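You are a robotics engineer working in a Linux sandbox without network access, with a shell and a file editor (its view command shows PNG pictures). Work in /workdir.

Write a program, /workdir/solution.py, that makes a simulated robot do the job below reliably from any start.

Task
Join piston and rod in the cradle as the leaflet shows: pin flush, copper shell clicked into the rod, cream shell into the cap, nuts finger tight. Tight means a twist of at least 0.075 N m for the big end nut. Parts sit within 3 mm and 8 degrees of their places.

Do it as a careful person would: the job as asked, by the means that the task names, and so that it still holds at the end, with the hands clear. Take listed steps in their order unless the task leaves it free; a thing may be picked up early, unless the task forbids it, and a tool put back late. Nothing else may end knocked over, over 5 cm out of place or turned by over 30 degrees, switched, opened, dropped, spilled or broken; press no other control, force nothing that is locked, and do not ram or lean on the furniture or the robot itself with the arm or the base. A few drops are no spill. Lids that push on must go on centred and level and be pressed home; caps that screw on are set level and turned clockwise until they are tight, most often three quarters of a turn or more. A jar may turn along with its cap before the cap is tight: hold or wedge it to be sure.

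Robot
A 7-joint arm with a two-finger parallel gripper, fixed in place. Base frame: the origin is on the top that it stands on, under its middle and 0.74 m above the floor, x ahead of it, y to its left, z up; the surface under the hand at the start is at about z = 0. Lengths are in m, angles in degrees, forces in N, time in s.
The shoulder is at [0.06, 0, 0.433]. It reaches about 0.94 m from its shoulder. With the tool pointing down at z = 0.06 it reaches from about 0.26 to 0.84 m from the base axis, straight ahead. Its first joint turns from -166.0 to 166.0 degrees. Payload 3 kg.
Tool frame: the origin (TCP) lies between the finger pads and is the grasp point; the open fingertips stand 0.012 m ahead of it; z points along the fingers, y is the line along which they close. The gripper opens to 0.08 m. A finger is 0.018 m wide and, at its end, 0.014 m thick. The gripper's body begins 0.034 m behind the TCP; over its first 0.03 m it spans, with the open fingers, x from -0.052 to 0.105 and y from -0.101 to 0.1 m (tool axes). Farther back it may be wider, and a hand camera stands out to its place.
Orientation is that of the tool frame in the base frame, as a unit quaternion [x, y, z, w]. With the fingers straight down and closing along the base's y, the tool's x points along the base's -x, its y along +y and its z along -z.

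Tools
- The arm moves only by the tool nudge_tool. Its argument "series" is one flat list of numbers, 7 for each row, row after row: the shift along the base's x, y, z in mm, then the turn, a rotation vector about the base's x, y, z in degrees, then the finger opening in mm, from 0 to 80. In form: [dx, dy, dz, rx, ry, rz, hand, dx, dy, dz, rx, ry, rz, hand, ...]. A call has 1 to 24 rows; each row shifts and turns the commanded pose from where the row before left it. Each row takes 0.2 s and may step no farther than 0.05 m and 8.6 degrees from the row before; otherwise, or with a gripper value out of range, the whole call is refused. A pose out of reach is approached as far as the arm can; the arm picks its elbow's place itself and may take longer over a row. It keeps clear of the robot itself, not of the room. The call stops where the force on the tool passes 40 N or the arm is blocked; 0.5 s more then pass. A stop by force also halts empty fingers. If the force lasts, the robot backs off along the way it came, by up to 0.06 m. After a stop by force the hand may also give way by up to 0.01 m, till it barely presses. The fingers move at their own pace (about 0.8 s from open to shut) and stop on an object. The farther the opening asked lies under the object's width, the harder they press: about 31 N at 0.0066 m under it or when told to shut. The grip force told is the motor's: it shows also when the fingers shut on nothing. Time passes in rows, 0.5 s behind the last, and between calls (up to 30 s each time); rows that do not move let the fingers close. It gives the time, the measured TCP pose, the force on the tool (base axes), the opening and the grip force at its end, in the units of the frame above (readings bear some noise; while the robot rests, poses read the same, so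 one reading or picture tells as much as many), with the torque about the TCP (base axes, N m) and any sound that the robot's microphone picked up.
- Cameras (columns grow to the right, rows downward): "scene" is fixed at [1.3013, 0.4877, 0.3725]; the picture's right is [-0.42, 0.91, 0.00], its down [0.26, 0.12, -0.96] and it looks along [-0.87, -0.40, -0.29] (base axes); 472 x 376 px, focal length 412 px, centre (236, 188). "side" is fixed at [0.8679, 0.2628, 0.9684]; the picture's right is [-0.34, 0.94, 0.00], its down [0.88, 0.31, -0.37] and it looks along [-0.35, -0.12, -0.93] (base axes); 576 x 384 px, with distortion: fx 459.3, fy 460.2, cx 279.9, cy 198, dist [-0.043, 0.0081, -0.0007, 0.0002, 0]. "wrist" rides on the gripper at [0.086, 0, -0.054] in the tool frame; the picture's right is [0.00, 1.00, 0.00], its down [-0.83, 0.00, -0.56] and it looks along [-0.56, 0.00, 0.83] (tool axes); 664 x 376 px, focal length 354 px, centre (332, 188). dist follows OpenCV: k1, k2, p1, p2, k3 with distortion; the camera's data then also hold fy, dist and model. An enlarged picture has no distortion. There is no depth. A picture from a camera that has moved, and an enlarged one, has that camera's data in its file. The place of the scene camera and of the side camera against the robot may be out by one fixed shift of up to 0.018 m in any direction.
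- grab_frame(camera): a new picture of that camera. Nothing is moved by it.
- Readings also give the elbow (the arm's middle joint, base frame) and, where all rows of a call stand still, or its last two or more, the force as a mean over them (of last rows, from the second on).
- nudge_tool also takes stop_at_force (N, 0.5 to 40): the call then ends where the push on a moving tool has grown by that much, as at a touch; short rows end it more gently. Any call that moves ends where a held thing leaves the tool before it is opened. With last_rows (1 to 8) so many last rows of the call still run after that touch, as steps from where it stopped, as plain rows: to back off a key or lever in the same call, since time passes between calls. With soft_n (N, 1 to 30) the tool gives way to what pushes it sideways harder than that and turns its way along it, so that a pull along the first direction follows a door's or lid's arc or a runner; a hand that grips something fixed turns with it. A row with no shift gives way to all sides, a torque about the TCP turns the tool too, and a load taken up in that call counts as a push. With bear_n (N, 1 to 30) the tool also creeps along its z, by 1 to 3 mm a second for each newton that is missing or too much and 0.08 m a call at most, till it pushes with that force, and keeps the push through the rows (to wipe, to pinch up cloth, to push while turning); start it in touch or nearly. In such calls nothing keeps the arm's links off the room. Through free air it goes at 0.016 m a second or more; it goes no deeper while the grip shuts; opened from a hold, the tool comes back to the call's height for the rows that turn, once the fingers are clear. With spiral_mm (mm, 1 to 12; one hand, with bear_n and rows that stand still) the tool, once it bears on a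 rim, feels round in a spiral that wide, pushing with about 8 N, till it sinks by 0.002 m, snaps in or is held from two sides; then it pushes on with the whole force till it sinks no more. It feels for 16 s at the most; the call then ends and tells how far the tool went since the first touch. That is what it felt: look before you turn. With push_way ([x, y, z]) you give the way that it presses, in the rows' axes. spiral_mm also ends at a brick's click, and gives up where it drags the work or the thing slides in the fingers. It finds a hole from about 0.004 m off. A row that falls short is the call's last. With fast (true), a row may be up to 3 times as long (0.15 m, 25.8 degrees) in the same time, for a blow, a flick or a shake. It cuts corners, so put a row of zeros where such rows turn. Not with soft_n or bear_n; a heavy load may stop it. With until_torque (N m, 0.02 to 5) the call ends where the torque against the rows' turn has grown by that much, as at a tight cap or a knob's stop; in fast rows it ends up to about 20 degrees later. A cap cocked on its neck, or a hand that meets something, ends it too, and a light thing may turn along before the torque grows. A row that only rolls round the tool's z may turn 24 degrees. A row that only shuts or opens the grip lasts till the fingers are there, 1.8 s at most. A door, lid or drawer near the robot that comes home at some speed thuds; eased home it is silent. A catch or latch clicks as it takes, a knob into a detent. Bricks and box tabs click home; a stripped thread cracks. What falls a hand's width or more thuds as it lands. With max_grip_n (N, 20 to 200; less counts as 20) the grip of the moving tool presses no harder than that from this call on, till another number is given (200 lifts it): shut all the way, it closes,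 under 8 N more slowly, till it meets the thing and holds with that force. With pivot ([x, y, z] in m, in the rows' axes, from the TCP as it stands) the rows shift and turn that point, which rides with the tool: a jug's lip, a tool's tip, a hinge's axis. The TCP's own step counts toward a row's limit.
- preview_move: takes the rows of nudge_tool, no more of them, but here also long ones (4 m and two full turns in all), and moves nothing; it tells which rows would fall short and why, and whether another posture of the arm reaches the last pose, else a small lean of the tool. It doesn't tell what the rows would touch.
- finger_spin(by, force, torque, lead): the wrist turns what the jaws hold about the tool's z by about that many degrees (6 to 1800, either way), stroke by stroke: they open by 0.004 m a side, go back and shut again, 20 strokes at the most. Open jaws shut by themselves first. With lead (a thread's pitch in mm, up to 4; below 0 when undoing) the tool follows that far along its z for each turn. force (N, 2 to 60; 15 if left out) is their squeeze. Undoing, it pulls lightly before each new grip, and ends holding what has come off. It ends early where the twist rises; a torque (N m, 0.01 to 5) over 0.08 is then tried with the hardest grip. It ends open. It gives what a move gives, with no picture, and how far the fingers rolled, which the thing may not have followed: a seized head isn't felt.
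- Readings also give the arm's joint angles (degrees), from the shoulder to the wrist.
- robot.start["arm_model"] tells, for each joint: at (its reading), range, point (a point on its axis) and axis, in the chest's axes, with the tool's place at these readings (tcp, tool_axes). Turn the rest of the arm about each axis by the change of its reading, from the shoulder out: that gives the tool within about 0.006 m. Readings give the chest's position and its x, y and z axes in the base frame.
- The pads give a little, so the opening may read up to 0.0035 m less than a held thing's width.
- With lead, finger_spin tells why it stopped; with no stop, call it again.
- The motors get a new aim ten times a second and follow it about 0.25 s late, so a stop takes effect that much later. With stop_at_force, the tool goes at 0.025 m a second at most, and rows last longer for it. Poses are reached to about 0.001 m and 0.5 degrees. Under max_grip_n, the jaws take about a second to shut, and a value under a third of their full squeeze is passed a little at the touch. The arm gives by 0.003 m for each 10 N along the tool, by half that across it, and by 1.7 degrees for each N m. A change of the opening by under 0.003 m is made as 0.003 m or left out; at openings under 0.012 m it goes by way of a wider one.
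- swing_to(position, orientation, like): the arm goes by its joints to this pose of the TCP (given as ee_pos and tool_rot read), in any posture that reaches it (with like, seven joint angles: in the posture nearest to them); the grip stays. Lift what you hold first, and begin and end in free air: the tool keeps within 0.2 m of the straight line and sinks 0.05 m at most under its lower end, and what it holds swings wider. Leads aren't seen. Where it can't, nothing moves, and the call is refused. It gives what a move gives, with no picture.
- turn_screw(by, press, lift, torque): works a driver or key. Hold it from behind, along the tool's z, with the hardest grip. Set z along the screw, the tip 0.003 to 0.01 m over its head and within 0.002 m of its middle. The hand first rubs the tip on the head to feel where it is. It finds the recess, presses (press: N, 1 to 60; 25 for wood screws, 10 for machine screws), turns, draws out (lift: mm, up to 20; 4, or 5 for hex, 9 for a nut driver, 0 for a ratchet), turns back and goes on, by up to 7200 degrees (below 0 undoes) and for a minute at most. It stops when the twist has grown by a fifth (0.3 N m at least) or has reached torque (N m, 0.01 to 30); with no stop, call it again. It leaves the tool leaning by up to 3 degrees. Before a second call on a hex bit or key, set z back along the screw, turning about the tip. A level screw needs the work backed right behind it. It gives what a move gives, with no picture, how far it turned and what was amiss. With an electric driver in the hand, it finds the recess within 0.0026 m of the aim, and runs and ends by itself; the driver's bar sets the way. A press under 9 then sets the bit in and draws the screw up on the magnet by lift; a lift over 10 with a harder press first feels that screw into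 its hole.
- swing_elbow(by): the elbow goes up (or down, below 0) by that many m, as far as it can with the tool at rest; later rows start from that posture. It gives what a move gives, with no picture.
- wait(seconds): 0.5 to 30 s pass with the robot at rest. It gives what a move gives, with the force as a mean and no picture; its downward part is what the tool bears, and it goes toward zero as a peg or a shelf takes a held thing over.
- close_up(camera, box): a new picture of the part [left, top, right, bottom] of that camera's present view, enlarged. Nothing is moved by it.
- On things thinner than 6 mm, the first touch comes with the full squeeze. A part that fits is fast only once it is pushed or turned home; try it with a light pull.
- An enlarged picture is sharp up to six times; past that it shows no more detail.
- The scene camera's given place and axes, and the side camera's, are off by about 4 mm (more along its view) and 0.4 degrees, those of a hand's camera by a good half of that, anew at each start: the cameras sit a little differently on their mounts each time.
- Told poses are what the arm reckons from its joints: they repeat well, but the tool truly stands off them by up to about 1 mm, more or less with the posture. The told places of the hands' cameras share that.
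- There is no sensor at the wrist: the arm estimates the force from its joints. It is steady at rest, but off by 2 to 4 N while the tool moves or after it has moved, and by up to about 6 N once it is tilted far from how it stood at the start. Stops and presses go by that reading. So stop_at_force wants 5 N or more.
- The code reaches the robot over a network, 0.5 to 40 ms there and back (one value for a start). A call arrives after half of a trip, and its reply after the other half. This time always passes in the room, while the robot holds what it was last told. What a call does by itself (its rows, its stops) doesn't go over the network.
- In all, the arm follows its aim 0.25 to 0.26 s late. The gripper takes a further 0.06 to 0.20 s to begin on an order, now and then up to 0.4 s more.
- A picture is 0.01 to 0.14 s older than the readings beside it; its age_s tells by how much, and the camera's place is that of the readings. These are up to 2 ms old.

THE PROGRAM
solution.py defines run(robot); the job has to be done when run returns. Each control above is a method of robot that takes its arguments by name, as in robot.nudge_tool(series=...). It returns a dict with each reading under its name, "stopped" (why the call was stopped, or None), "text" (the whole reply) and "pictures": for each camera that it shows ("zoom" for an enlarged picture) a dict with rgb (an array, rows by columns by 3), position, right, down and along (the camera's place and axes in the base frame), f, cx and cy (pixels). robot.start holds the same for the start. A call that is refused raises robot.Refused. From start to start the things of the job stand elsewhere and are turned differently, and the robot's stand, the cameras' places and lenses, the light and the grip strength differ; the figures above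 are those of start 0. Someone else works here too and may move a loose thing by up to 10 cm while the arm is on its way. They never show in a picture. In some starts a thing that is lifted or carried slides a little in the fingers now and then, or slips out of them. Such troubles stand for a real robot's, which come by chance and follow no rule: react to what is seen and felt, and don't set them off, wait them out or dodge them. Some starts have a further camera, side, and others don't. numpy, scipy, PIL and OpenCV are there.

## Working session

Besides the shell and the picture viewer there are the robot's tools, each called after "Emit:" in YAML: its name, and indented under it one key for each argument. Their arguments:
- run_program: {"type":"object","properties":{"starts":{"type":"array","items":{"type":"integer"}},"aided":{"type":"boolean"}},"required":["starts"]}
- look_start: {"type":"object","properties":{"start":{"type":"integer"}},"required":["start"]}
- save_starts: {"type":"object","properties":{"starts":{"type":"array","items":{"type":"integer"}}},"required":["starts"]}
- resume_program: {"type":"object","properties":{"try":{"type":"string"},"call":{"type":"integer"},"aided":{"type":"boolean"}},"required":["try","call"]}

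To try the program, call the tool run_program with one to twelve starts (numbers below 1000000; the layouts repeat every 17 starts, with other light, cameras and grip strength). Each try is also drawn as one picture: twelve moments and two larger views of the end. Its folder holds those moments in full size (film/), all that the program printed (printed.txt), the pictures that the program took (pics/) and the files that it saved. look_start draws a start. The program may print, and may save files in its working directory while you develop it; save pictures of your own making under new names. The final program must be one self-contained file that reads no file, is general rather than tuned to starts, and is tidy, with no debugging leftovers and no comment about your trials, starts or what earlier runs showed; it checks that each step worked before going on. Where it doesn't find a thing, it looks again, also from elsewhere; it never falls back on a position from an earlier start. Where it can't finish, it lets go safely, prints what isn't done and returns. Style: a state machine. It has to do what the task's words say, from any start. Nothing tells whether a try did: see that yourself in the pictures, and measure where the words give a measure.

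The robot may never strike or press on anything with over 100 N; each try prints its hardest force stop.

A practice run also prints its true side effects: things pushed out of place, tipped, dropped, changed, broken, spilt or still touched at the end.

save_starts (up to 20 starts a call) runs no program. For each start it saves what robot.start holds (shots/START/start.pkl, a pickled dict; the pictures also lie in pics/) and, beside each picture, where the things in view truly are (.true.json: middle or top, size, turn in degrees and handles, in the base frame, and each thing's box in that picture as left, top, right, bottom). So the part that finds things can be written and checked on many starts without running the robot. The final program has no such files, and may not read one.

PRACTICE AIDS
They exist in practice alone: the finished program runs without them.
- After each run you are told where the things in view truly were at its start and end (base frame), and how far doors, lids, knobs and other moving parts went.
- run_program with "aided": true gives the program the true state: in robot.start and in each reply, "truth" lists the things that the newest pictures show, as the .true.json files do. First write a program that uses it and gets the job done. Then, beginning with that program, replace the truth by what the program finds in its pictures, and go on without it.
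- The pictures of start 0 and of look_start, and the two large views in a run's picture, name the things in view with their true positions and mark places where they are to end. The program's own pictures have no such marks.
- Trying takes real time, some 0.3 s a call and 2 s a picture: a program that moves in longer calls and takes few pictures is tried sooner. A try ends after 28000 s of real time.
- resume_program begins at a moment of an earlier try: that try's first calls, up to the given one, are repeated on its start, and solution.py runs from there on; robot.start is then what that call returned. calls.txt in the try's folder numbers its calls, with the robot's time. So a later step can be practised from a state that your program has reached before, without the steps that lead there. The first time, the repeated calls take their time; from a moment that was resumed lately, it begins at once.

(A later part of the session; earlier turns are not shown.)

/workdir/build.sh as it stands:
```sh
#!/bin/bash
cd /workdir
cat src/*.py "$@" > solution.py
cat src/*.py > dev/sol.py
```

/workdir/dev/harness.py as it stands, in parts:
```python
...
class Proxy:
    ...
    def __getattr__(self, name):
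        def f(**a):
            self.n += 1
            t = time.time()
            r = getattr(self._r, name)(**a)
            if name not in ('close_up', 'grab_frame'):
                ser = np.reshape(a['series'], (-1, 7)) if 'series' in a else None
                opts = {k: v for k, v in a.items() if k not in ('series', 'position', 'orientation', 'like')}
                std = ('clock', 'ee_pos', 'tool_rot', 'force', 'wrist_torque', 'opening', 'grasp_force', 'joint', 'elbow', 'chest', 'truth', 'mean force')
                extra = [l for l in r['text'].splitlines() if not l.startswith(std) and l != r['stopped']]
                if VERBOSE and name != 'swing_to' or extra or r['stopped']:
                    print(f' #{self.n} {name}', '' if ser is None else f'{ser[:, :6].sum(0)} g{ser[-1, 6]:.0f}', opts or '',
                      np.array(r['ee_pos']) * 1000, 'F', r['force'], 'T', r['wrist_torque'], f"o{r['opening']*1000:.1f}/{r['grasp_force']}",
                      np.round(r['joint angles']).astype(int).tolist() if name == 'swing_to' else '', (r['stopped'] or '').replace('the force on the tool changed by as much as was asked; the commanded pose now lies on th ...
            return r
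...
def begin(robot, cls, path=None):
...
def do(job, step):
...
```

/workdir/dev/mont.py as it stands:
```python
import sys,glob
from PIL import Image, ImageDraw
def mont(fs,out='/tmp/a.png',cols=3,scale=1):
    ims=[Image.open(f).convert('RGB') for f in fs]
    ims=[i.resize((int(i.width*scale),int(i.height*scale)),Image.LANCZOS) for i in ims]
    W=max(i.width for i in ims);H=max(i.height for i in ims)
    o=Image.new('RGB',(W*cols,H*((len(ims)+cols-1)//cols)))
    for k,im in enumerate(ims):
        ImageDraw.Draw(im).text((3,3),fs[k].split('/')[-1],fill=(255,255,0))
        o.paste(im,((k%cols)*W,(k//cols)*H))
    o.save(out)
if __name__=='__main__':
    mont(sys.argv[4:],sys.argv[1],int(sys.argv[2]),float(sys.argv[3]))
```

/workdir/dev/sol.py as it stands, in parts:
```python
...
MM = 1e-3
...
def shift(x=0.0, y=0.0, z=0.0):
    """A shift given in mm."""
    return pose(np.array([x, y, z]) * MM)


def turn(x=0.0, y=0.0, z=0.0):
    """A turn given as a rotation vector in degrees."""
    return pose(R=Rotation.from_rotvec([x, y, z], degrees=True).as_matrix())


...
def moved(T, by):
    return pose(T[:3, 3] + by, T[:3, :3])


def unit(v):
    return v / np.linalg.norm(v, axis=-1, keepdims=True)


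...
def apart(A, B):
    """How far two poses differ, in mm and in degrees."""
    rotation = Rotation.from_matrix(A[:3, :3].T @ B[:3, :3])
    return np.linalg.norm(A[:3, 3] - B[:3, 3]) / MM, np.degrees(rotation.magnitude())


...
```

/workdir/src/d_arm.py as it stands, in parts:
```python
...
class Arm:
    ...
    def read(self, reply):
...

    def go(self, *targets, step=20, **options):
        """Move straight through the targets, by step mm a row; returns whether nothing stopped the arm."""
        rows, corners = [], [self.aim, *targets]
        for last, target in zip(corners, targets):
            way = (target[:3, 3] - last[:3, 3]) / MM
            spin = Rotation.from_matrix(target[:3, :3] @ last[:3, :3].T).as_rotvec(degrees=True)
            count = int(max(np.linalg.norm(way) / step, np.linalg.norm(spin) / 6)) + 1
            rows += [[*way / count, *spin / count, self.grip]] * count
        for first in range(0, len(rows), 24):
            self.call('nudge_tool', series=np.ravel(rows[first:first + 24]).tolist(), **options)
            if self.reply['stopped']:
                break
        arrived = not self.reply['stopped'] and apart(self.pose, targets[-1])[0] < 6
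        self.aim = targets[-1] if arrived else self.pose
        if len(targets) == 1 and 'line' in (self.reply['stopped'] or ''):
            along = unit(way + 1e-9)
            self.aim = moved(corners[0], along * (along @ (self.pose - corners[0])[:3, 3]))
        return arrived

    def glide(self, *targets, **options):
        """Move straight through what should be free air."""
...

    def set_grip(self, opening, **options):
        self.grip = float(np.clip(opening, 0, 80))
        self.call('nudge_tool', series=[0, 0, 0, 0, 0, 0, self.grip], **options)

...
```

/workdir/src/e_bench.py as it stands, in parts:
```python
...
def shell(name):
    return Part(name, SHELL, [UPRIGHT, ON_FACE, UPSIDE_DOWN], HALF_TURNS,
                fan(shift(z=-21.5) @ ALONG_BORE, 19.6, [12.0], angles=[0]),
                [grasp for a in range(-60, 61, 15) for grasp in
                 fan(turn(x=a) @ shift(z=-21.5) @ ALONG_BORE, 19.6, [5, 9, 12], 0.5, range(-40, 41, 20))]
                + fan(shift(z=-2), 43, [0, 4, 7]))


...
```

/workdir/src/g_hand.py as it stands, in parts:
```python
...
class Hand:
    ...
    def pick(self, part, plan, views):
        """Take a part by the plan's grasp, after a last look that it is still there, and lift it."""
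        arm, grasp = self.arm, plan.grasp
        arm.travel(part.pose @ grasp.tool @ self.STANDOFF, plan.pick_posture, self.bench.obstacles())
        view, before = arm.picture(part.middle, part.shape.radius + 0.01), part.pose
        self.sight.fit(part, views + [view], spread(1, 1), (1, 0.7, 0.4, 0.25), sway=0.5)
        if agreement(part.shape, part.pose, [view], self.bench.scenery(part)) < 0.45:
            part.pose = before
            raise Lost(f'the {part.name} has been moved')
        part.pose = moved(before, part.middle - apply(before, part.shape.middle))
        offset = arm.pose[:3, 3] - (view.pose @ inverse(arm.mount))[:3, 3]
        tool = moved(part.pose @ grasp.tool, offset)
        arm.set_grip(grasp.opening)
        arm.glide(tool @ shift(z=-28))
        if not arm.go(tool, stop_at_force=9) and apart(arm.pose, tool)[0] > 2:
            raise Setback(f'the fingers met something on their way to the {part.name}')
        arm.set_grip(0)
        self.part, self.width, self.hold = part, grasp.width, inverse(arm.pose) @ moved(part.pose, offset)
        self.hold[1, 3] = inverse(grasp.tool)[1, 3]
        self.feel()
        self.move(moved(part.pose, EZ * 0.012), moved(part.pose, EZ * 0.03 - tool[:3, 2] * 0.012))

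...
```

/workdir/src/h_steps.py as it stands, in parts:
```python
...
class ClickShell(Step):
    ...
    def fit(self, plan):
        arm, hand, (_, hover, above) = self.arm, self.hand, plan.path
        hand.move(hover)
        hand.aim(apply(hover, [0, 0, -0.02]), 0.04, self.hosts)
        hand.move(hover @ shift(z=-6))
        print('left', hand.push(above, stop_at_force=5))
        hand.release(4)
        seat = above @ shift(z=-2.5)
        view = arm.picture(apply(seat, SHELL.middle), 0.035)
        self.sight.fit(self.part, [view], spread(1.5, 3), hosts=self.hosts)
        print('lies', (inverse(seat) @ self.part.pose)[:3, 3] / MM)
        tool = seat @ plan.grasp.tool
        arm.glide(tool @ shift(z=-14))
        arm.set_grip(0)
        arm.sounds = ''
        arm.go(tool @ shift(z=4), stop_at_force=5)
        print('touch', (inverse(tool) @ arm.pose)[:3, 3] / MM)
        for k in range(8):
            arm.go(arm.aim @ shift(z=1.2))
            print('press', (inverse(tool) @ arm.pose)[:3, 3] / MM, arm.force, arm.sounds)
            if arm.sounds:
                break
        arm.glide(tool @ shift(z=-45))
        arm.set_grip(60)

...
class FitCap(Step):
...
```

```bash
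cd /workdir && sed -i "s/'truth', 'mean force')/'truth', 'mean force', 'stops so far')/" dev/harness.py; cat runs/013_start4/printed.txt | sed "s/\['stops so far.*//" | grep -v "swing_to.*\]  $" | cut -c1-300 | head -120; ls runs/013_start4/ | tr '\n' ' '
```

```text
  fit cap [165] 0.69 moved [-0.25 -0.13 -0.45] [ 0.01 -0.04 -0.08] sway [ 0.03 -0.   -0.04]
  fit cap [165, 170] 0.67 moved [-0.56 -0.24 -0.54] [-0.04  0.02 -0.  ] sway [0.2  0.03 0.  ]
  fit cream shell [174] 0.83 moved [ 0.22 -0.09 -0.52] [-1.54  0.4   0.29] sway [-0.02 -0.01  0.05]
  fit cream shell [174, 177] 0.88 moved [ 0.29 -0.63  0.23] [-0.11 -0.28 -0.01] sway [-0.25 -0.08  0.08]
  fit cap [181] 0.67 moved [0.35 0.2  0.13] [ 0.23  0.03 -0.08] sway [-0.04  0.01  0.01]
  fit cap [181, 186] 0.65 moved [-0.51  0.19 -0.31] [-0.25 -0.05  0.06] sway [ 0.22  0.23 -0.03]
plan LayDown cap 24.000000000000004 23.999999999999975 [44. 51.  0. 95. 11. 57. 16.] [27. 60.  1. 75. 11. 66. 21.]
  fit cap [181, 186, 191] 0.69 moved [0.06 0.02 0.35] [0.   0.03 0.01] sway [-0.19  0.06  0.29]
 #192 nudge_tool [0. 0. 0. 0. 0. 0.] g80  [462.2 425.9  76. ] F [-0.8, 0.5, -0.2] T [0.0, -0.15, 0.07] o80.1/0.0   
 #193 nudge_tool [ -4.73  -2.06 -12.95   0.     0.     0.  ] g80  [457.7 424.4  62.9] F [-1.0, 0.4, 0.1] T [0.04, -0.19, -0.14] o80.1/0.0   
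 #194 nudge_tool [-10.69  -3.92 -25.58   0.     0.     0.  ] g80 {'stop_at_force': 9} [447.  419.3  36.9] F [0.1, 1.0, -0.1] T [-0.02, -0.11, -0.03] o80.1/0.2   
 #195 nudge_tool [0. 0. 0. 0. 0. 0.] g0  [447.  419.3  37. ] F [0.0, 1.1, -0.1] T [-0.02, -0.13, 0.0] o74.8/37.6   
 #196 nudge_tool [ 4.42  1.15 40.53  0.03  0.04  0.02] g0  [451.6 420.9  77.7] F [-0.4, 0.9, -1.9] T [-0.02, -0.13, -0.15] o74.8/38.0   
 #198 nudge_tool [ -0.34   0.   -32.43   0.04   0.03   0.02] g0  [619.5 329.4  44.7] F [-0.9, 0.2, -2.0] T [0.11, -0.09, 0.0] o74.8/38.1   
 #199 nudge_tool [ 0.   0.  -8.3  0.   0.   0. ] g0 {'stop_at_force': 5} [619.7 329.4  37.2] F [-0.7, 1.5, 1.8] T [-0.14, -0.35, 0.05] o74.8/38.5  stopped in row 1: FORCE's line, as far along as the tool got 
left 1.324692134865252
 #200 nudge_tool [0. 0. 0. 0. 0. 0.] g80  [619.6 329.4  37.1] F [-0.8, 1.4, 1.6] T [-0.13, -0.35, 0.04] o80.1/0.0   
 #201 nudge_tool [16.29 -0.02 36.53  0.    0.    0.  ] g80  [636.3 328.5  73.8] F [-1.0, 0.6, -0.9] T [-0.17, -0.21, -0.18] o80.1/0.1   
== saved 201 t 276.1 real 142 cpu 8
  fit cap [203] 0.73 moved [-0.2   0.32 -0.48] [ 0.28 -0.1  -0.1 ] sway [ 0.02  0.03 -0.04]
  fit cap [203, 206] 0.66 moved [-0.45  0.18 -0.47] [-0.28  0.07  0.11] sway [ 0.32  0.14 -0.11]
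  fit cream shell [209] 0.83 moved [-0.14  0.08 -0.31] [0.13 0.41 0.03] sway [0.01 0.01 0.03]
  fit cream shell [209, 212] 0.72 moved [0.39 0.22 0.05] [-0.05 -0.4   0.  ] sway [-0.04 -0.41 -0.09]
plan ClickShell cream shell 1.5746033234515873 -0.0 [-22.  38.  25. 139. -76.  16. -76.] [ 27.  50.   3. 100.  -5.  30. -56.]
  fit cream shell [209, 212, 217] 0.84 moved [ 0.08 -0.1   0.73] [ 1.6   0.02 -0.08] sway [-0.56  0.25  0.12]
 #218 nudge_tool [0. 0. 0. 0. 0. 0.] g30  [462.7 109.   65.7] F [0.6, 0.9, 0.4] T [0.0, -0.04, 0.13] o29.7/0.1   
 #219 nudge_tool [  1.36  -0.91 -13.24   0.     0.     0.  ] g30  [463.8 108.2  52.5] F [-1.2, 0.8, 0.2] T [-0.16, -0.16, 0.03] o29.7/0.1   
 #220 nudge_tool [  0.65  -0.4  -27.99   0.     0.     0.  ] g30 {'stop_at_force': 9} [464.5 107.6  25.5] F [0.4, 0.2, 1.3] T [-0.11, -0.02, 0.03] o29.7/0.1  stopped in row 2: the force on the tool passed its limit at 40 N (the readings are from after the stop); the commanded pose is now the measure
 #221 nudge_tool [0. 0. 0. 0. 0. 0.] g0  [464.5 107.6  25.5] F [0.3, 0.1, 1.4] T [-0.09, -0.05, 0.03] o18.9/38.2   
 #222 nudge_tool [-0.28  0.17 42.   -0.    0.    0.  ] g0  [464.  107.7  67.2] F [0.6, 0.0, -1.2] T [0.01, 0.07, -0.09] o18.9/38.0   
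 #227 nudge_tool [ -0.    -0.   -17.96  -0.09   0.    -0.12] g0  [616.9 330.   60. ] F [0.0, -0.5, 0.0] T [-0.1, 0.07, -0.01] o18.9/38.5   
  fit cream shell [228] 0.97 moved [-0.16 -0.47  0.03] [ 1.04 -0.01 -0.09] sway [-0.09 -0.36 -0.19]
 #229 nudge_tool [ 0.16  0.51 -6.03 -1.04  0.01  0.09] g0  [617.8 329.9  54.2] F [-0.4, 0.0, 0.1] T [-0.19, 0.0, -0.1] o18.9/38.1   
 #230 nudge_tool [  0.    0.  -17.5   0.    0.    0. ] g0 {'stop_at_force': 5} [617.4 330.2  36.7] F [-0.6, 0.4, 0.0] T [-0.25, -0.06, 0.18] o18.9/37.9   
left 0.1773434187296373
 #231 nudge_tool [0. 0. 0. 0. 0. 0.] g24  [617.3 330.2  36.8] F [-0.6, 0.3, 0.2] T [-0.24, -0.05, 0.19] o24.0/0.0   
  fit cream shell [232] 0.99 moved [ 0.04  0.05 -0.8 ] [1.07 0.07 0.24] sway [-0.   -0.18 -0.14]
lies [-0.02 -0.19  1.54]
 #233 nudge_tool [-0.16 -0.51 10.49  1.13 -0.01  0.02] g24  [616.6 330.1  46.9] F [-0.6, 0.0, -1.4] T [-0.1, -0.15, 0.03] o24.0/0.0   
 #234 nudge_tool [ 0.7  -0.36  0.45 -0.   -0.16 -0.09] g24  [617.7 329.2  48.1] F [-1.1, -0.6, -0.4] T [-0.04, -0.08, -0.11] o24.0/0.1   
 #235 nudge_tool [0. 0. 0. 0. 0. 0.] g0  [617.9 329.3  48.1] F [-1.3, -1.0, -0.1] T [0.02, -0.1, 0.0] o0.0/29.7   
 #236 nudge_tool [  0.   0. -18.   0.   0.   0.] g0 {'stop_at_force': 5} [617.9 329.6  39.3] F [-0.6, 0.2, 1.6] T [-0.02, -0.1, 0.04] o0.0/29.7  stopped in row 1: FORCE's line, as far along as the tool got 
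touch [ 0.14 -0.6  -5.95]
 #237 nudge_tool [ 0.   0.  -1.2  0.   0.   0. ] g0  [618.  329.7  39.3] F [-0.7, 0.1, 2.8] T [-0.02, -0.1, 0.05] o0.0/29.8   
press [ 0.04 -0.7  -5.95] [-0.7  0.1  2.8] 
 #238 nudge_tool [ 0.   0.  -1.2  0.   0.   0. ] g0  [618.2 329.8  39.2] F [-1.8, -0.5, 5.1] T [-0.02, -0.1, 0.04] o0.0/29.4   
press [-0.06 -0.9  -5.85] [-1.8 -0.5  5.1] 
 #239 nudge_tool [ 0.   0.  -1.2  0.   0.   0. ] g0  [618.3 329.9  39.1] F [-2.2, -0.8, 8.7] T [-0.03, -0.08, 0.03] o0.0/29.2   
press [-0.16 -1.   -5.75] [-2.2 -0.8  8.7] 
 #240 nudge_tool [ 0.   0.  -1.2  0.   0.   0. ] g0  [618.3 329.9  39.1] F [-2.8, -1.0, 10.9] T [-0.03, -0.09, 0.02] o0.0/29.4   
press [-0.16 -1.   -5.75] [-2.8 -1.  10.9] 
 #241 nudge_tool [ 0.   0.  -1.2  0.   0.   0. ] g0  [618.6 330.   38.8] F [-3.7, -1.5, 12.9] T [-0.03, -0.09, 0.03] o0.0/29.7   
press [-0.26 -1.3  -5.45] [-3.7 -1.5 12.9] 
 #242 nudge_tool [ 0.   0.  -1.2  0.   0.   0. ] g0  [618.8 330.1  38.7] F [-4.6, -2.2, 14.8] T [-0.02, -0.12, 0.03] o0.0/29.8   
press [-0.36 -1.5  -5.35] [-4.6 -2.2 14.8] 
 #243 nudge_tool [ 0.   0.  -1.2  0.   0.   0. ] g0  [619.1 330.1  38.7] F [-5.5, -2.8, 16.9] T [0.0, -0.12, 0.06] o0.0/29.3   
press [-0.36 -1.8  -5.35] [-5.5 -2.8 16.9] 
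 #244 nudge_tool [ 0.   0.  -1.2  0.   0.   0. ] g0  [619.2 330.2  38.6] F [-4.8, -2.1, 18.4] T [0.0, -0.13, 0.05] o0.0/29.6   
press [-0.46 -1.9  -5.25] [-4.8 -2.1 18.4] 
 #245 nudge_tool [-1.5  -0.37 42.05 -0.08  0.08 -0.01] g0  [615.7 328.7  71.5] F [-0.4, 0.1, -1.7] T [-0.22, -0.02, -0.03] o0.0/28.9   
 #246 nudge_tool [ 1.6   1.04  6.85 -0.   -0.16 -0.01] g0  [617.8 329.8  78. ] F [0.5, -0.4, -0.1] T [-0.22, 0.01, 0.0] o0.0/29.8   
 #247 nudge_tool [0. 0. 0. 0. 0. 0.] g60  [617.8 330.3  78.3] F [-0.8, -0.3, -0.4] T [-0.04, -0.15, 0.14] o60.1/0.0   
  fit cream shell [249, 251] 0.89 moved [-0.07  0.22  1.08] [-0.22  0.04 -0.05] sway [ 0.01 -0.03 -0.39]
shell [-0.07  0.26  1.08] [-0.22  0.04 -0.05]
== saved 251 t 332.8 real 204 cpu 13
  fit cap [253] 0.67 moved [ 0.22 -0.26  0.12] [ 0.68 -1.02  1.11] sway [-0.02 -0.02  0.01]
  fit cap [253, 255] 0.64 moved [ 0.69 -0.22 -0.59] [-0.6   0.26 -0.42] sway [-0.12 -0.12 -0.02]
plan LayDown cap -32.000000000000014 48.00000000000001 [  24.   74.    3.   51.   11.   84. -158.] [17. 59.  2. 86. 54. 61. 40.]
  fit cap [253, 255, 259] 0.62 moved [-0.1  -0.04  0.21] [ 0.06 -0.39  0.01] sway [0.11 0.05 0.06]
 #260 nudge_tool [0. 0. 0. 0. 0. 0.] g80  [642.4 329.8  73.6] F [-0.9, 0.6, 0.5] T [0.13, -0.21, 0.0] o80.1/0.0   
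 #261 nudge_tool [ -7.32  -0.14 -11.89   0.     0.     0.  ] g80  [635.1 329.9  61.7] F [-1.3, 1.3, 0.7] T [0.06, -0.28, 0.04] o80.1/0.1   
 #262 nudge_tool [-14.84   0.18 -23.75   0.     0.     0.  ] g80 {'stop_at_force': 9} [619.8 329.6  37.9] F [-1.8, -0.1, 0.4] T [0.07, -0.4, -0.01] o80.1/0.1   
 #263 nudge_tool [0. 0. 0. 0. 0. 0.] g0  [619.9 329.5  37.9] F [-1.6, 0.3, 0.6] T [0.05, -0.41, -0.01] o75.0/37.6   
 #264 nudge_tool [ 6.18 -0.17 40.34 -0.11  0.16 -0.11] g0  [626.  329.6  77.9] F [-1.6, 0.8, -2.5] T [0.05, -0.23, 0.07] o75.0/37.7   
 #269 nudge_tool [  0.11  -0.16 -32.14  -0.18  -0.01  -0.13] g0  [622.7 321.4  37.4] F [-2.9, 1.3, -2.1] T [-0.18, -0.41, -0.33] o75.0/38.1   
 #270 nudge_tool [ 0.   0.  -8.3  0.   0.   0. ] g0 {'stop_at_force': 5} [622.6 321.5  29.1] F [-2.8, 0.8, -1.3] T [-0.03, -0.15, -0.3] o75.0/38.2   
left 0.47116682909151353
 #271 nudge_tool [0. 0. 0. 0. 0. 0.] g80  [622.7 321.6  29.1] F [-2.7, 0.9, 0.6] T [-0.05, -0.13, -0.27] o80.1/0.1   
 #272 nudge_tool [ 14.8  -25.69  26.85   0.     0.     0.  ] g80  [636.8 295.6  55.6] F [-1.6, 0.7, 0.0] T [0.01, -0.14, -0.26] o80.1/0.1   
== saved 272 t 367.9 real 244 cpu 20
  fit cap [276] 0.65 moved [-0.23  0.47  0.22] [-1.45  0.62  1.14] sway [-0.03 -0.04  0.02]
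  fit cap [276, 279] 0.58 moved [ 0.88 -0.57  0.26] [ 0.2  -0.07 -1.21] sway [ 0.1  -0.01  0.  ]
plan FitCap cap -21.999999999999996 68.39071731720801 [ 70.  64. -38.  95.  22.  37.  91.] [ 43.  43.  -0.  90.  -4. 115.   4.]
  fit cap [276, 279, 284] 0.62 moved [-0.4  -0.11 -0.05] [-0.    0.4  -0.03] sway [0.02 0.24 0.3 ]
 #285 nudge_tool [0. 0. 0. 0. 0. 0.] g80  [612.4 340.3  67. ] F [0.2, 0.1, 0.3] T [-0.09, 0.11, 0.19] o80.1/0.1   
 #286 nudge_tool [  2.81  -5.36 -13.8    0.     0.     0.  ] g80  [615.3 334.6  52.8] F [-0.3, 0.3, 0.4] T [-0.02, -0.04, 0.16] o80.1/0.0   
 #287 nudge_tool [  5.04  -9.2  -25.96   0.     0.     0.  ] g80 {'stop_at_force': 9} [620.  325.3  27.1] F [0.0, 0.4, 0.3] T [-0.04, 0.03, 0.05] o80.1/0.0   
 #288 nudge_tool [0. 0. 0. 0. 0. 0.] g0  [619.8 325.5  27.1] F [-0.7, 0.3, 0.9] T [-0.04, 0.05, 0.08] o74.8/38.0   
 #289 nudge_tool [-2.46  4.04 41.16  0.02 -0.01 -0.02] g0  [617.  328.7  67.8] F [0.4, 0.4, -2.3] T [-0.25, 0.02, 0.21] o74.8/38.1   
 #290 nudge_tool [ 0.64  0.74  0.43 -0.01 -0.02 -0.06] g0  [617.9 329.9  68.5] F [-0.4, 0.5, -2.4] T [-0.23, -0.17, 0.21] o74.8/37.8   
 #294 nudge_tool [  2.29  -2.43 -28.18  -0.03  -0.    -0.02] g0  [403.5 295.6 220.3] F [-3.1, 0.6, -1.2] T [0.01, -0.39, 0.31] o74.8/38.0   
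  fit cap [295] 0.65 moved [-0.77  0.16  0.25] [ 0.01  1.98 -0.04] sway [ 0.25 -0.11  0.02]
 #296 nudge_tool [ 0.86  0.36 -1.54  1.38 -1.4   0.27] g0  [404.  295.7 219.3] F [-1.9, 1.6, 0.4] T [0.35, -0.33, 0.13] o74.8/37.7   
 #297 nudge_tool [  2.59  -2.81 -32.17   0.     0.     0.  ] g0 {'stop_at_force': 6} [407.1 292.4 187.9] F [-2.4, 1.7, 1.5] T [0.07, -0.3, 0.38] o74.8/38.1  stopped in row 2: FORCE's line, as far along as the tool got 
left 1.0668043415985988
 #298 nudge_tool [0. 0. 0. 0. 0. 0.] g80  [406.7 293.5 188. ] F [-2.3, 1.7, 0.2] T [0.13, -0.31, 0.36] o80.1/0.2   
 #299 nudge_tool [24.67 27.13 15.99  0.    0.    0.  ] g80  [431.6 320.6 204.2] F [-1.8, 0.6, -0.5] T [0.03, -0.45, 0.07] o80.1/0.1   
  fit cap [302, 304] 0.53 moved [0.55 0.75 0.04] [-0.46  0.29 -0.01] sway [ 0.59 -0.21  0.07]
cap [0.47 0.63 0.04] [-0.46  0.29 -0.01]
== saved 304 t 415.2 real 300 cpu 23
calls.txt film film.png ov_0165.png ov_0170.png ov_0174.png ov_0177.png ov_0181.png ov_0186.png ov_0191.png ov_0203.png ov_0206.png ov_0209.png ov_0212.png ov_0217.png ov_0228.png ov_0232.png ov_0249.png ov_0251.png ov_0253.png ov_0255.png ov_0259.png ov_0276.png ov_0279.png ov_0284.png ov_0295.png ov_0302.png ov_0304.png pics printed.txt solution.py state_201.pkl state_251.pkl state_272.pkl state_304.pkl 
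```

View /workdir/runs/013_start4/film.png

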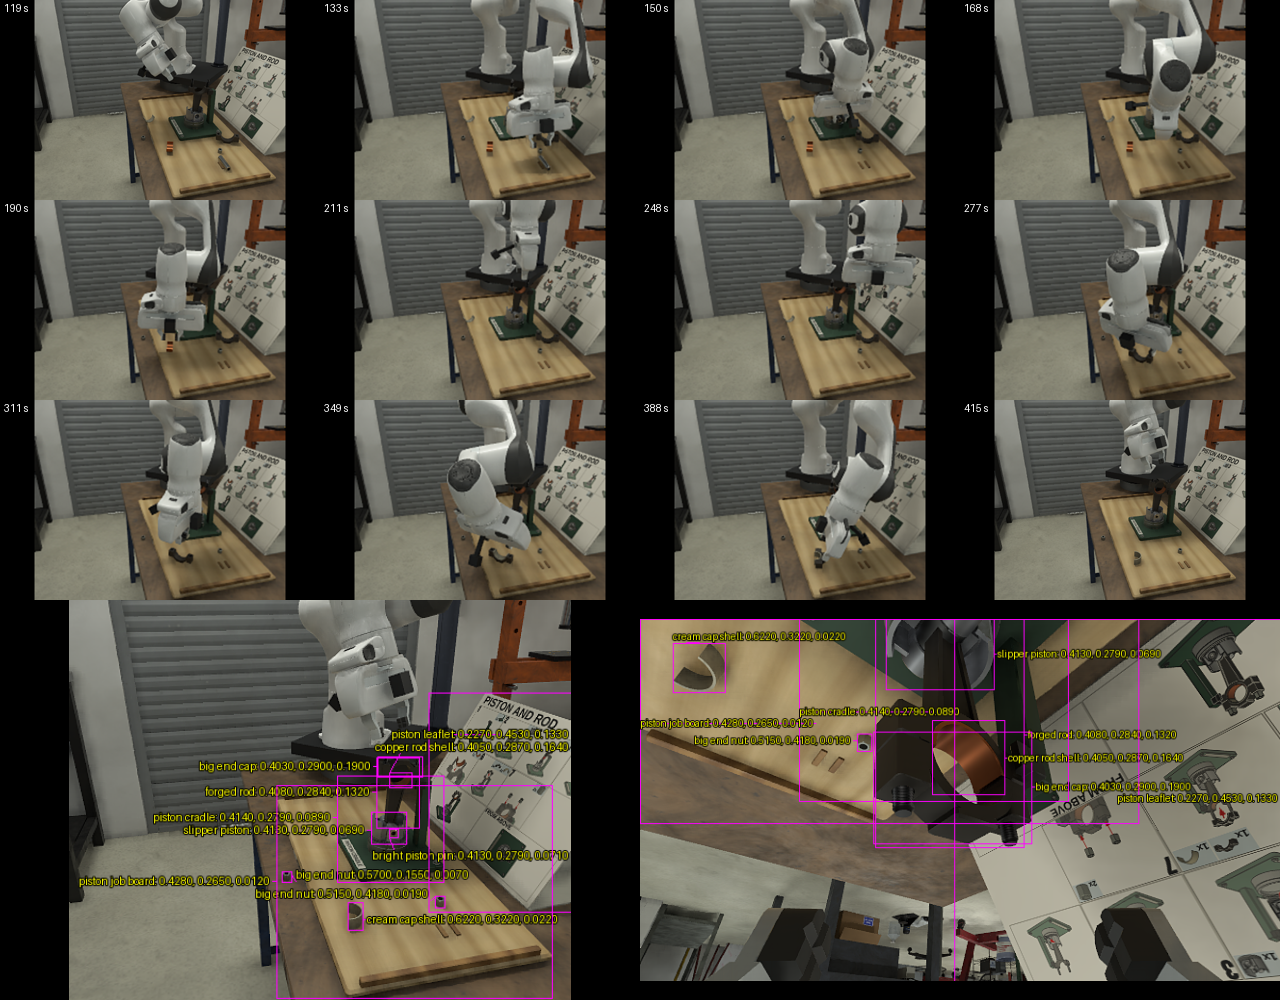

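```bash
cd /workdir && cat > dev/ed.py <<'E'
def sub(path, old, new, n=1):
    s=open(path).read()
    assert s.count(old)>=1, (path, old)
    open(path,'w').write(s.replace(old,new,n))
def between(path, a, b, new):
    s=open(path).read()
    i=s.index(a); j=s.index(b,i+1) if b else len(s)
    open(path,'w').write(s[:i]+new+s[j:])
E
python3 - <<'E'
import sys; sys.path.insert(0,'dev')
from ed import *
sub('src/e_bench.py','19.6, [12.0], angles=[0])','19.6, [13.2], angles=[0])')
between('src/h_steps.py','''        arm.sounds = \'\'
        arm.go(tool @ shift(z=4)''','''        arm.glide(tool @ shift(z=-45))''','''        arm.press(tool @ shift(z=4), 36)
''')
sub('src/d_arm.py','''    def set_grip(self''','''    def press(self, target, force):
        """Touch what lies on the way to a target and push it straight on, until it snaps or bears the force."""
        along, unloaded = unit((target - self.aim)[:3, 3]), self.force
        self.sounds = ''
        self.go(target, step=2, stop_at_force=5)
        for _ in range(16):
            load = self.force - unloaded
            print('press', (self.pose - target)[:3, 3] / MM, load, self.sounds)
            if self.sounds or -load @ along > force:
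                break
            aside = load - along * (load @ along)
            if not self.go(moved(self.aim, (2 * along + 0.15 * aside) * MM), slack=30):
                break

    def set_grip(self''')
sub('src/d_arm.py','def go(self, *targets, step=20, **options)','def go(self, *targets, step=20, slack=6, **options)')
sub('src/d_arm.py','apart(self.pose, targets[-1])[0] < 6','apart(self.pose, targets[-1])[0] < slack')
sub('src/g_hand.py','''        arm.glide(tool @ shift(z=-28))
        if not arm.go(tool, stop_at_force=9) and apart(arm.pose, tool)[0] > 2:
''','''        arm.glide(tool @ shift(z=-28))
        if not arm.go(tool, step=2.5, stop_at_force=7) and apart(arm.pose, tool)[0] > 2:
''')
E
cat > dev/r3.py <<'E'
def run(robot):
    job = begin(robot, Dev, '013_start4/state_201.pkl')
    try:
        b = job.bench
        do(job, ClickShell(job, b.cream, b.cap, turn(y=180)))
        do(job, FitCap(job, b.cap, [b.rod]))
    except Exception:
        print(traceback.format_exc())
E
./build.sh dev/harness.py dev/r3.py; python3 dev/mont.py /tmp/m.png 3 0.8 runs/013_start4/ov_0{228,232,249,253,259,276,284,295,302}.png
```

```text
(no output)
```

View /tmp/m.png

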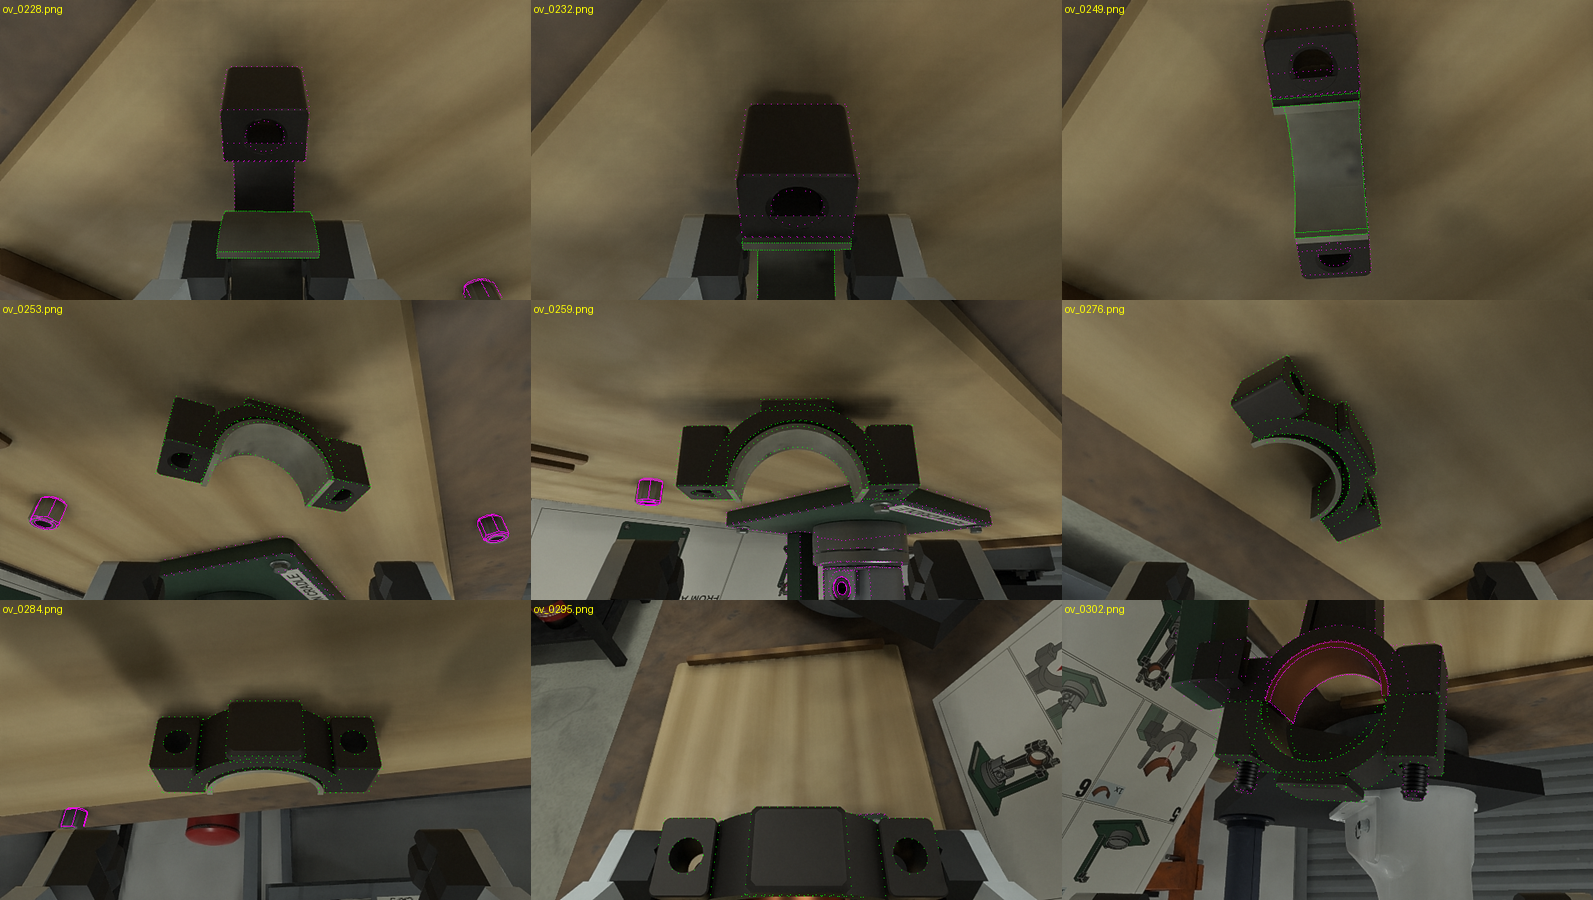

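Emit:
resume_program:
  try: "013_start4"
  call: 201

```text
start 4: the program ran to its end; ended at 284 s after 2 calls; force stops 0; side effects: wr cap is still touched; picture: runs/014_start4/film.png
truly, at the start (base frame, m): slipper piston middle [0.262, 0.134, 0.036], turned 45.0 degrees; forged rod middle [0.344, 0.068, 0.022], turned -52.0 degrees; bright piston pin middle [0.569, 0.449, 0.02], turned -42.0 degrees; big end cap middle [0.445, 0.419, 0.027], turned -160.0 degrees; copper rod shell middle [0.591, 0.276, 0.023], turned -63.0 degrees; cream cap shell middle [0.465, 0.108, 0.023], turned 58.0 degrees; big end nut middle [0.57, 0.155, 0.007], turned 156.0 degrees; big end nut middle [0.515, 0.418, 0.019], turned -18.0 degrees; piston cradle middle [0.414, 0.279, 0.089], turned 45.0 degrees; piston job board middle [0.428, 0.265, 0.012], turned 45.0 degrees
truly, at the end (base frame, m): slipper piston middle [0.413, 0.279, 0.07], turned 45.0 degrees; forged rod middle [0.408, 0.284, 0.132], turned -135.0 degrees; bright piston pin middle [0.413, 0.279, 0.071], turned -45.0 degrees; big end cap middle [0.643, 0.33, 0.068], turned 177.0 degrees; copper rod shell middle [0.405, 0.287, 0.164], turned 45.0 degrees; cream cap shell middle [0.465, 0.108, 0.023], turned 58.0 degrees; big end nut middle [0.57, 0.155, 0.007], turned 156.0 degrees; big end nut middle [0.515, 0.418, 0.019], turned -18.0 degrees; piston job board middle [0.428, 0.265, 0.012], turned 45.0 degrees; piston cradle middle [0.414, 0.279, 0.089], turned 45.0 degrees; piston leaflet middle [0.227, 0.453, 0.133], turned 46.0 degrees
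  fit cap [203] 0.04 moved [ 0.03  0.46 -0.21] [ 0.18 -0.4  -0.67] sway [-0.02  0.03 -0.02]
Traceback (most recent call last):
  File "solution.py", line 1565, in run
    do(job, ClickShell(job, b.cream, b.cap, turn(y=180)))
    ~~^^^^^^^^^^^^^^^^^^^^^^^^^^^^^^^^^^^^^^^^^^^^^^^^^^^
  File "solution.py", line 1541, in do
    if step.part is b.cream: job.sight.measure(b.cap)
                             ~~~~~~~~~~~~~~~~~^^^^^^^
  File "solution.py", line 1002, in measure
    raise Lost(f'the {part.name} is not where it was')
<run_path>.Lost: the cap is not where it was
```

```bash
cd /workdir && ls runs/014_start4 runs/014_start4/pics runs/014_start4/film; tail -12 runs/014_start4/calls.txt; echo; sed -n 155,205p runs/013_start4/calls.txt | tr '\n' ';'; echo; head -3 runs/013_start4/calls.txt;  wc -l runs/01[1-4]_start4/calls.txt
```

```text
runs/014_start4:
calls.txt
film
film.png
ov_0203.png
pics
printed.txt
solution.py

runs/014_start4/film:
00_217s.png
01_217s.png
02_229s.png
03_229s.png
04_243s.png
05_243s.png
06_257s.png
07_257s.png
08_272s.png
09_272s.png
10_284s.png
11_284s.png

runs/014_start4/pics:
240_zoom.json
240_zoom.png
192 265.5 s nudge_tool
193 266.2 s nudge_tool
194 267.8 s nudge_tool
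195 269.2 s nudge_tool
196 270.4 s nudge_tool
197 272.3 s swing_to
198 273.2 s nudge_tool
199 274.2 s nudge_tool
200 280.4 s nudge_tool
201 282.0 s nudge_tool
202 284.2 s swing_to
203 284.2 s close_up

155 209.4 s nudge_tool;156 210.7 s swing_to;157 210.8 s close_up;158 211.9 s swing_to;159 215.9 s swing_to;160 216.8 s swing_to;161 216.8 s close_up;162 218.1 s swing_to;163 219.7 s swing_to;164 221.0 s swing_to;165 221.1 s close_up;166 222.9 s swing_to;167 225.8 s swing_to;168 228.8 s swing_to;169 229.9 s swing_to;170 229.9 s close_up;171 231.9 s swing_to;172 233.6 s swing_to;173 234.8 s swing_to;174 234.8 s close_up;175 238.1 s swing_to;176 240.8 s swing_to;177 240.8 s close_up;178 243.1 s swing_to;179 244.7 s swing_to;180 245.8 s swing_to;181 245.9 s close_up;182 247.7 s swing_to;183 250.5 s swing_to;184 253.2 s swing_to;185 254.3 s swing_to;186 254.3 s close_up;187 257.5 s swing_to;188 260.1 s swing_to;189 262.7 s swing_to;190 263.6 s swing_to;191 263.7 s close_up;192 265.5 s nudge_tool;193 266.2 s nudge_tool;194 267.8 s nudge_tool;195 269.2 s nudge_tool;196 270.4 s nudge_tool;197 271.8 s swing_to;198 272.7 s nudge_tool;199 274.0 s nudge_tool;200 274.9 s nudge_tool;201 276.1 s nudge_tool;202 277.4 s swing_to;203 277.4 s close_up;204 280.9 s swing_to;205 283.7 s swing_to;
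1 1.1 s nudge_tool
2 1.8 s nudge_tool
3 3.3 s swing_to
   87 runs/011_start4/calls.txt
  177 runs/012_start4/calls.txt
  304 runs/013_start4/calls.txt
  203 runs/014_start4/calls.txt
  771 total
```

View /workdir/runs/014_start4/film.png

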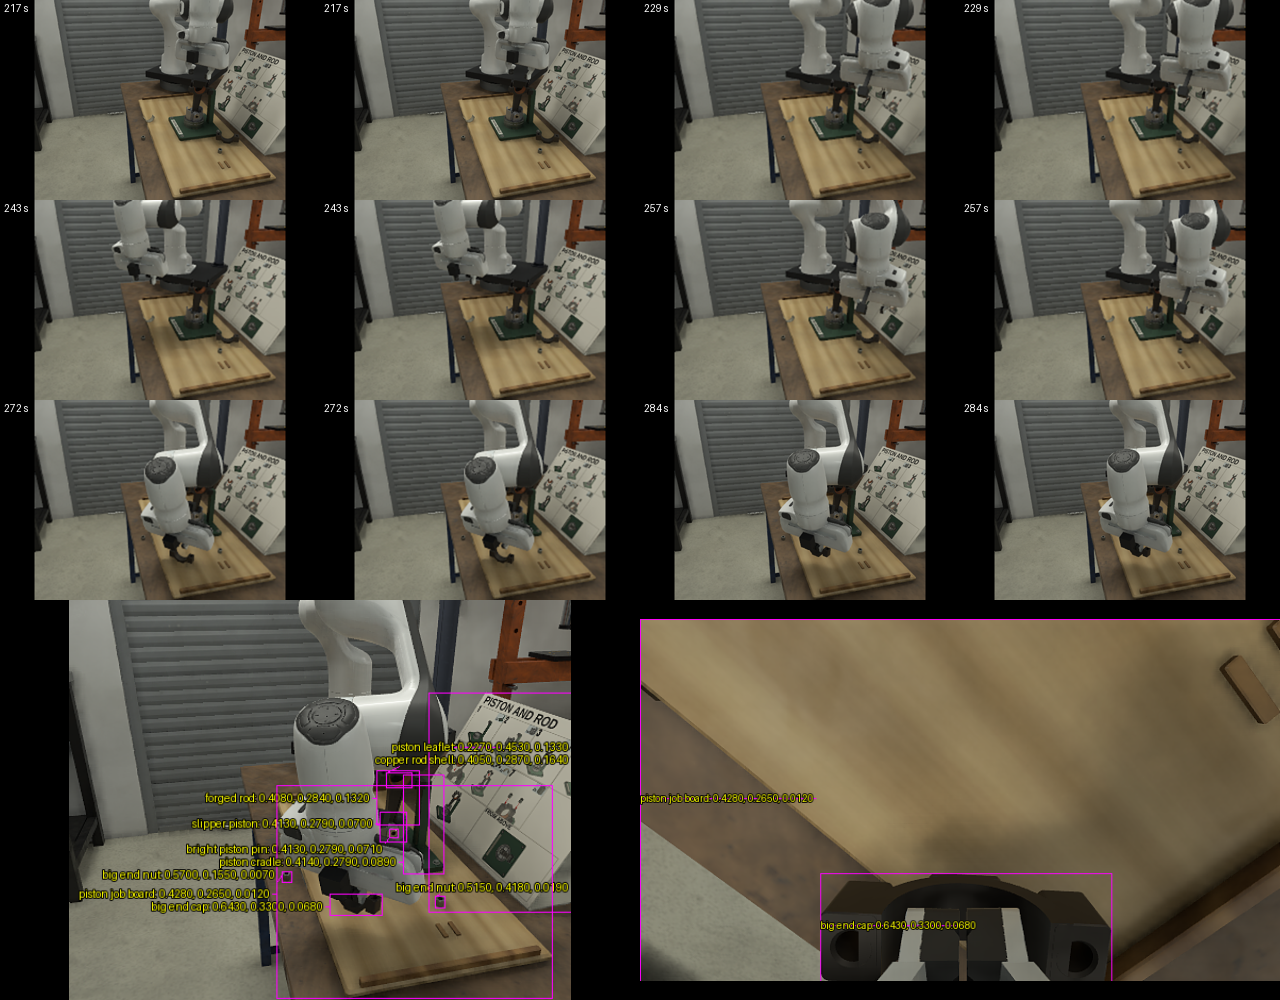

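```bash
cd /workdir && python3 dev/mont.py /tmp/m.png 3 1.0 runs/014_start4/film/{08,09,10,11}*.png runs/014_start4/pics/240_zoom.png runs/013_start4/ov_0203.png; cat runs/014_start4/pics/240_zoom.json; ls runs/013_start4/pics | head -30 | tr '\n' ' '
cat > dev/r4.py <<'E'
def run(robot):
    print(robot.start['text'])
    r = robot.wait(seconds=0.5); print(r['text'])
    robot.grab_frame(camera='wrist')
E
./build.sh dev/harness.py dev/r4.py
```

```text
{"position": [0.5767, 0.3308, 0.159], "right": [0.0029, 1.0, -0.0032], "down": [0.951, -0.0017, 0.3089], "along": [0.3089, -0.0039, -0.951], "f": 440.6, "cx": 332.0, "cy": 186.8, "age_s": 0.044}192_zoom.json 192_zoom.png 196_zoom.json 196_zoom.png 202_zoom.json 202_zoom.png 207_zoom.json 207_zoom.png 210_zoom.json 210_zoom.png 214_zoom.json 214_zoom.png 220_zoom.json 220_zoom.png 226_zoom.json 226_zoom.png 239_zoom.json 239_zoom.png 242_zoom.json 242_zoom.png 245_zoom.json 245_zoom.png 249_zoom.json 249_zoom.png 254_zoom.json 254_zoom.png 266_zoom.json 266_zoom.png 270_zoom.json 270_zoom.png 
```

View /tmp/m.png

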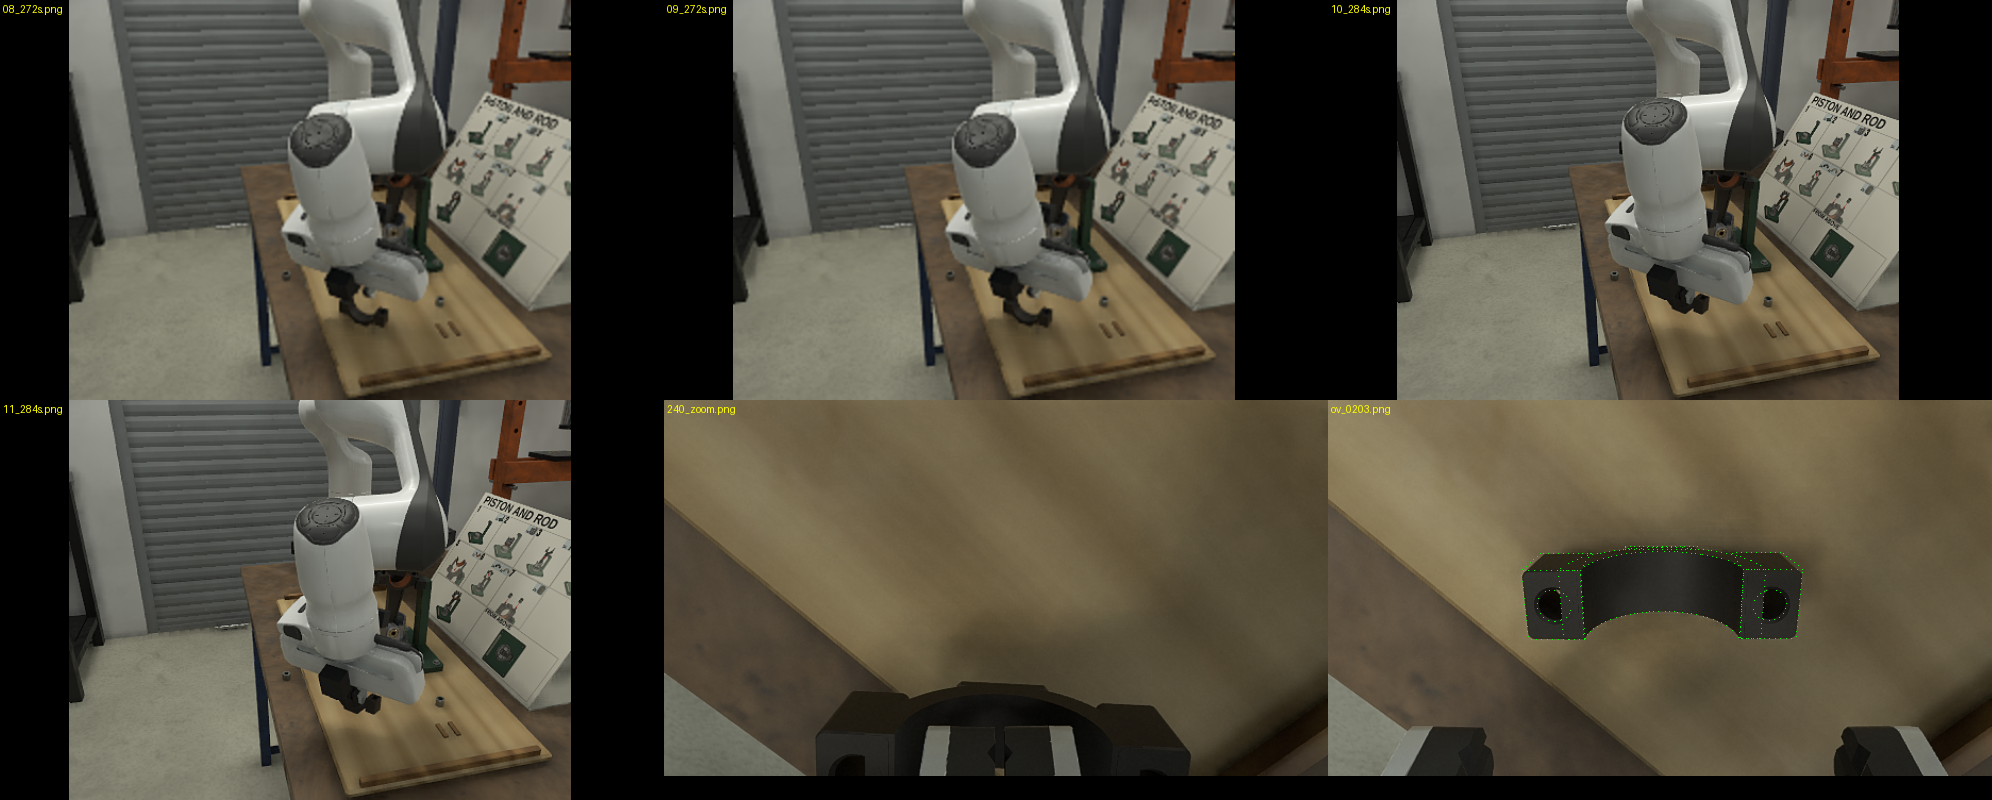

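Emit:
resume_program:
  try: "013_start4"
  call: 200

```text
start 4: the program ran to its end; ended at 276 s after 2 calls; force stops 0; side effects: none; picture: runs/015_start4/film.png
truly, at the start (base frame, m): slipper piston middle [0.262, 0.134, 0.036], turned 45.0 degrees; forged rod middle [0.344, 0.068, 0.022], turned -52.0 degrees; bright piston pin middle [0.569, 0.449, 0.02], turned -42.0 degrees; big end cap middle [0.445, 0.419, 0.027], turned -160.0 degrees; copper rod shell middle [0.591, 0.276, 0.023], turned -63.0 degrees; cream cap shell middle [0.465, 0.108, 0.023], turned 58.0 degrees; big end nut middle [0.57, 0.155, 0.007], turned 156.0 degrees; big end nut middle [0.515, 0.418, 0.019], turned -18.0 degrees; piston cradle middle [0.414, 0.279, 0.089], turned 45.0 degrees; piston job board middle [0.428, 0.265, 0.012], turned 45.0 degrees
truly, at the end (base frame, m): slipper piston middle [0.413, 0.279, 0.07], turned 45.0 degrees; forged rod middle [0.408, 0.284, 0.132], turned -135.0 degrees; bright piston pin middle [0.413, 0.279, 0.071], turned -45.0 degrees; big end cap middle [0.618, 0.329, 0.027], turned -180.0 degrees; copper rod shell middle [0.405, 0.287, 0.164], turned 45.0 degrees; cream cap shell middle [0.465, 0.108, 0.023], turned 58.0 degrees; big end nut middle [0.57, 0.155, 0.007], turned 156.0 degrees; big end nut middle [0.515, 0.418, 0.019], turned -18.0 degrees; piston job board middle [0.428, 0.265, 0.012], turned 45.0 degrees; piston cradle middle [0.414, 0.279, 0.089], turned 45.0 degrees; piston leaflet middle [0.227, 0.453, 0.133], turned 46.0 degrees
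clock: 274.8
ee_pos: [0.6195, 0.3293, 0.0371]
tool_rot: [0.0, 0.978, 0.001, -0.208]
force: [-0.9, 1.4, 1.7]
mean force: [-0.88, 1.37, 1.73]
wrist_torque: [-0.12, -0.36, 0.04]
opening: 0.0801
grasp_force: 0.0
joint angles: [26.9, 65.8, 1.1, 71.8, 11.0, 64.3, 20.9]
elbow: [0.3461, 0.1471, 0.488]
joints allow a turn about the tool's z of: [110.0, -250.0]
chest position: [0.0, 0.0001, 0.4331]
chest axes: [[1.0, 0.0, 0.0], [0.0, 1.0, 0.0], [0.0, 0.0, 1.0]]
clock: 275.9
ee_pos: [0.6196, 0.3294, 0.0372]
tool_rot: [0.0, 0.978, 0.001, -0.208]
force: [-1.0, 1.4, 1.8]
mean force: [-0.91, 1.36, 1.72]
wrist_torque: [-0.11, -0.38, 0.02]
opening: 0.0801
grasp_force: 0.0
joint angles: [26.9, 65.8, 1.1, 71.8, 11.0, 64.3, 20.9]
elbow: [0.3461, 0.1471, 0.488]
chest position: [0.0, 0.0001, 0.4331]
chest axes: [[1.0, 0.0, 0.0], [0.0, 1.0, 0.0], [0.0, 0.0, 1.0]]
```

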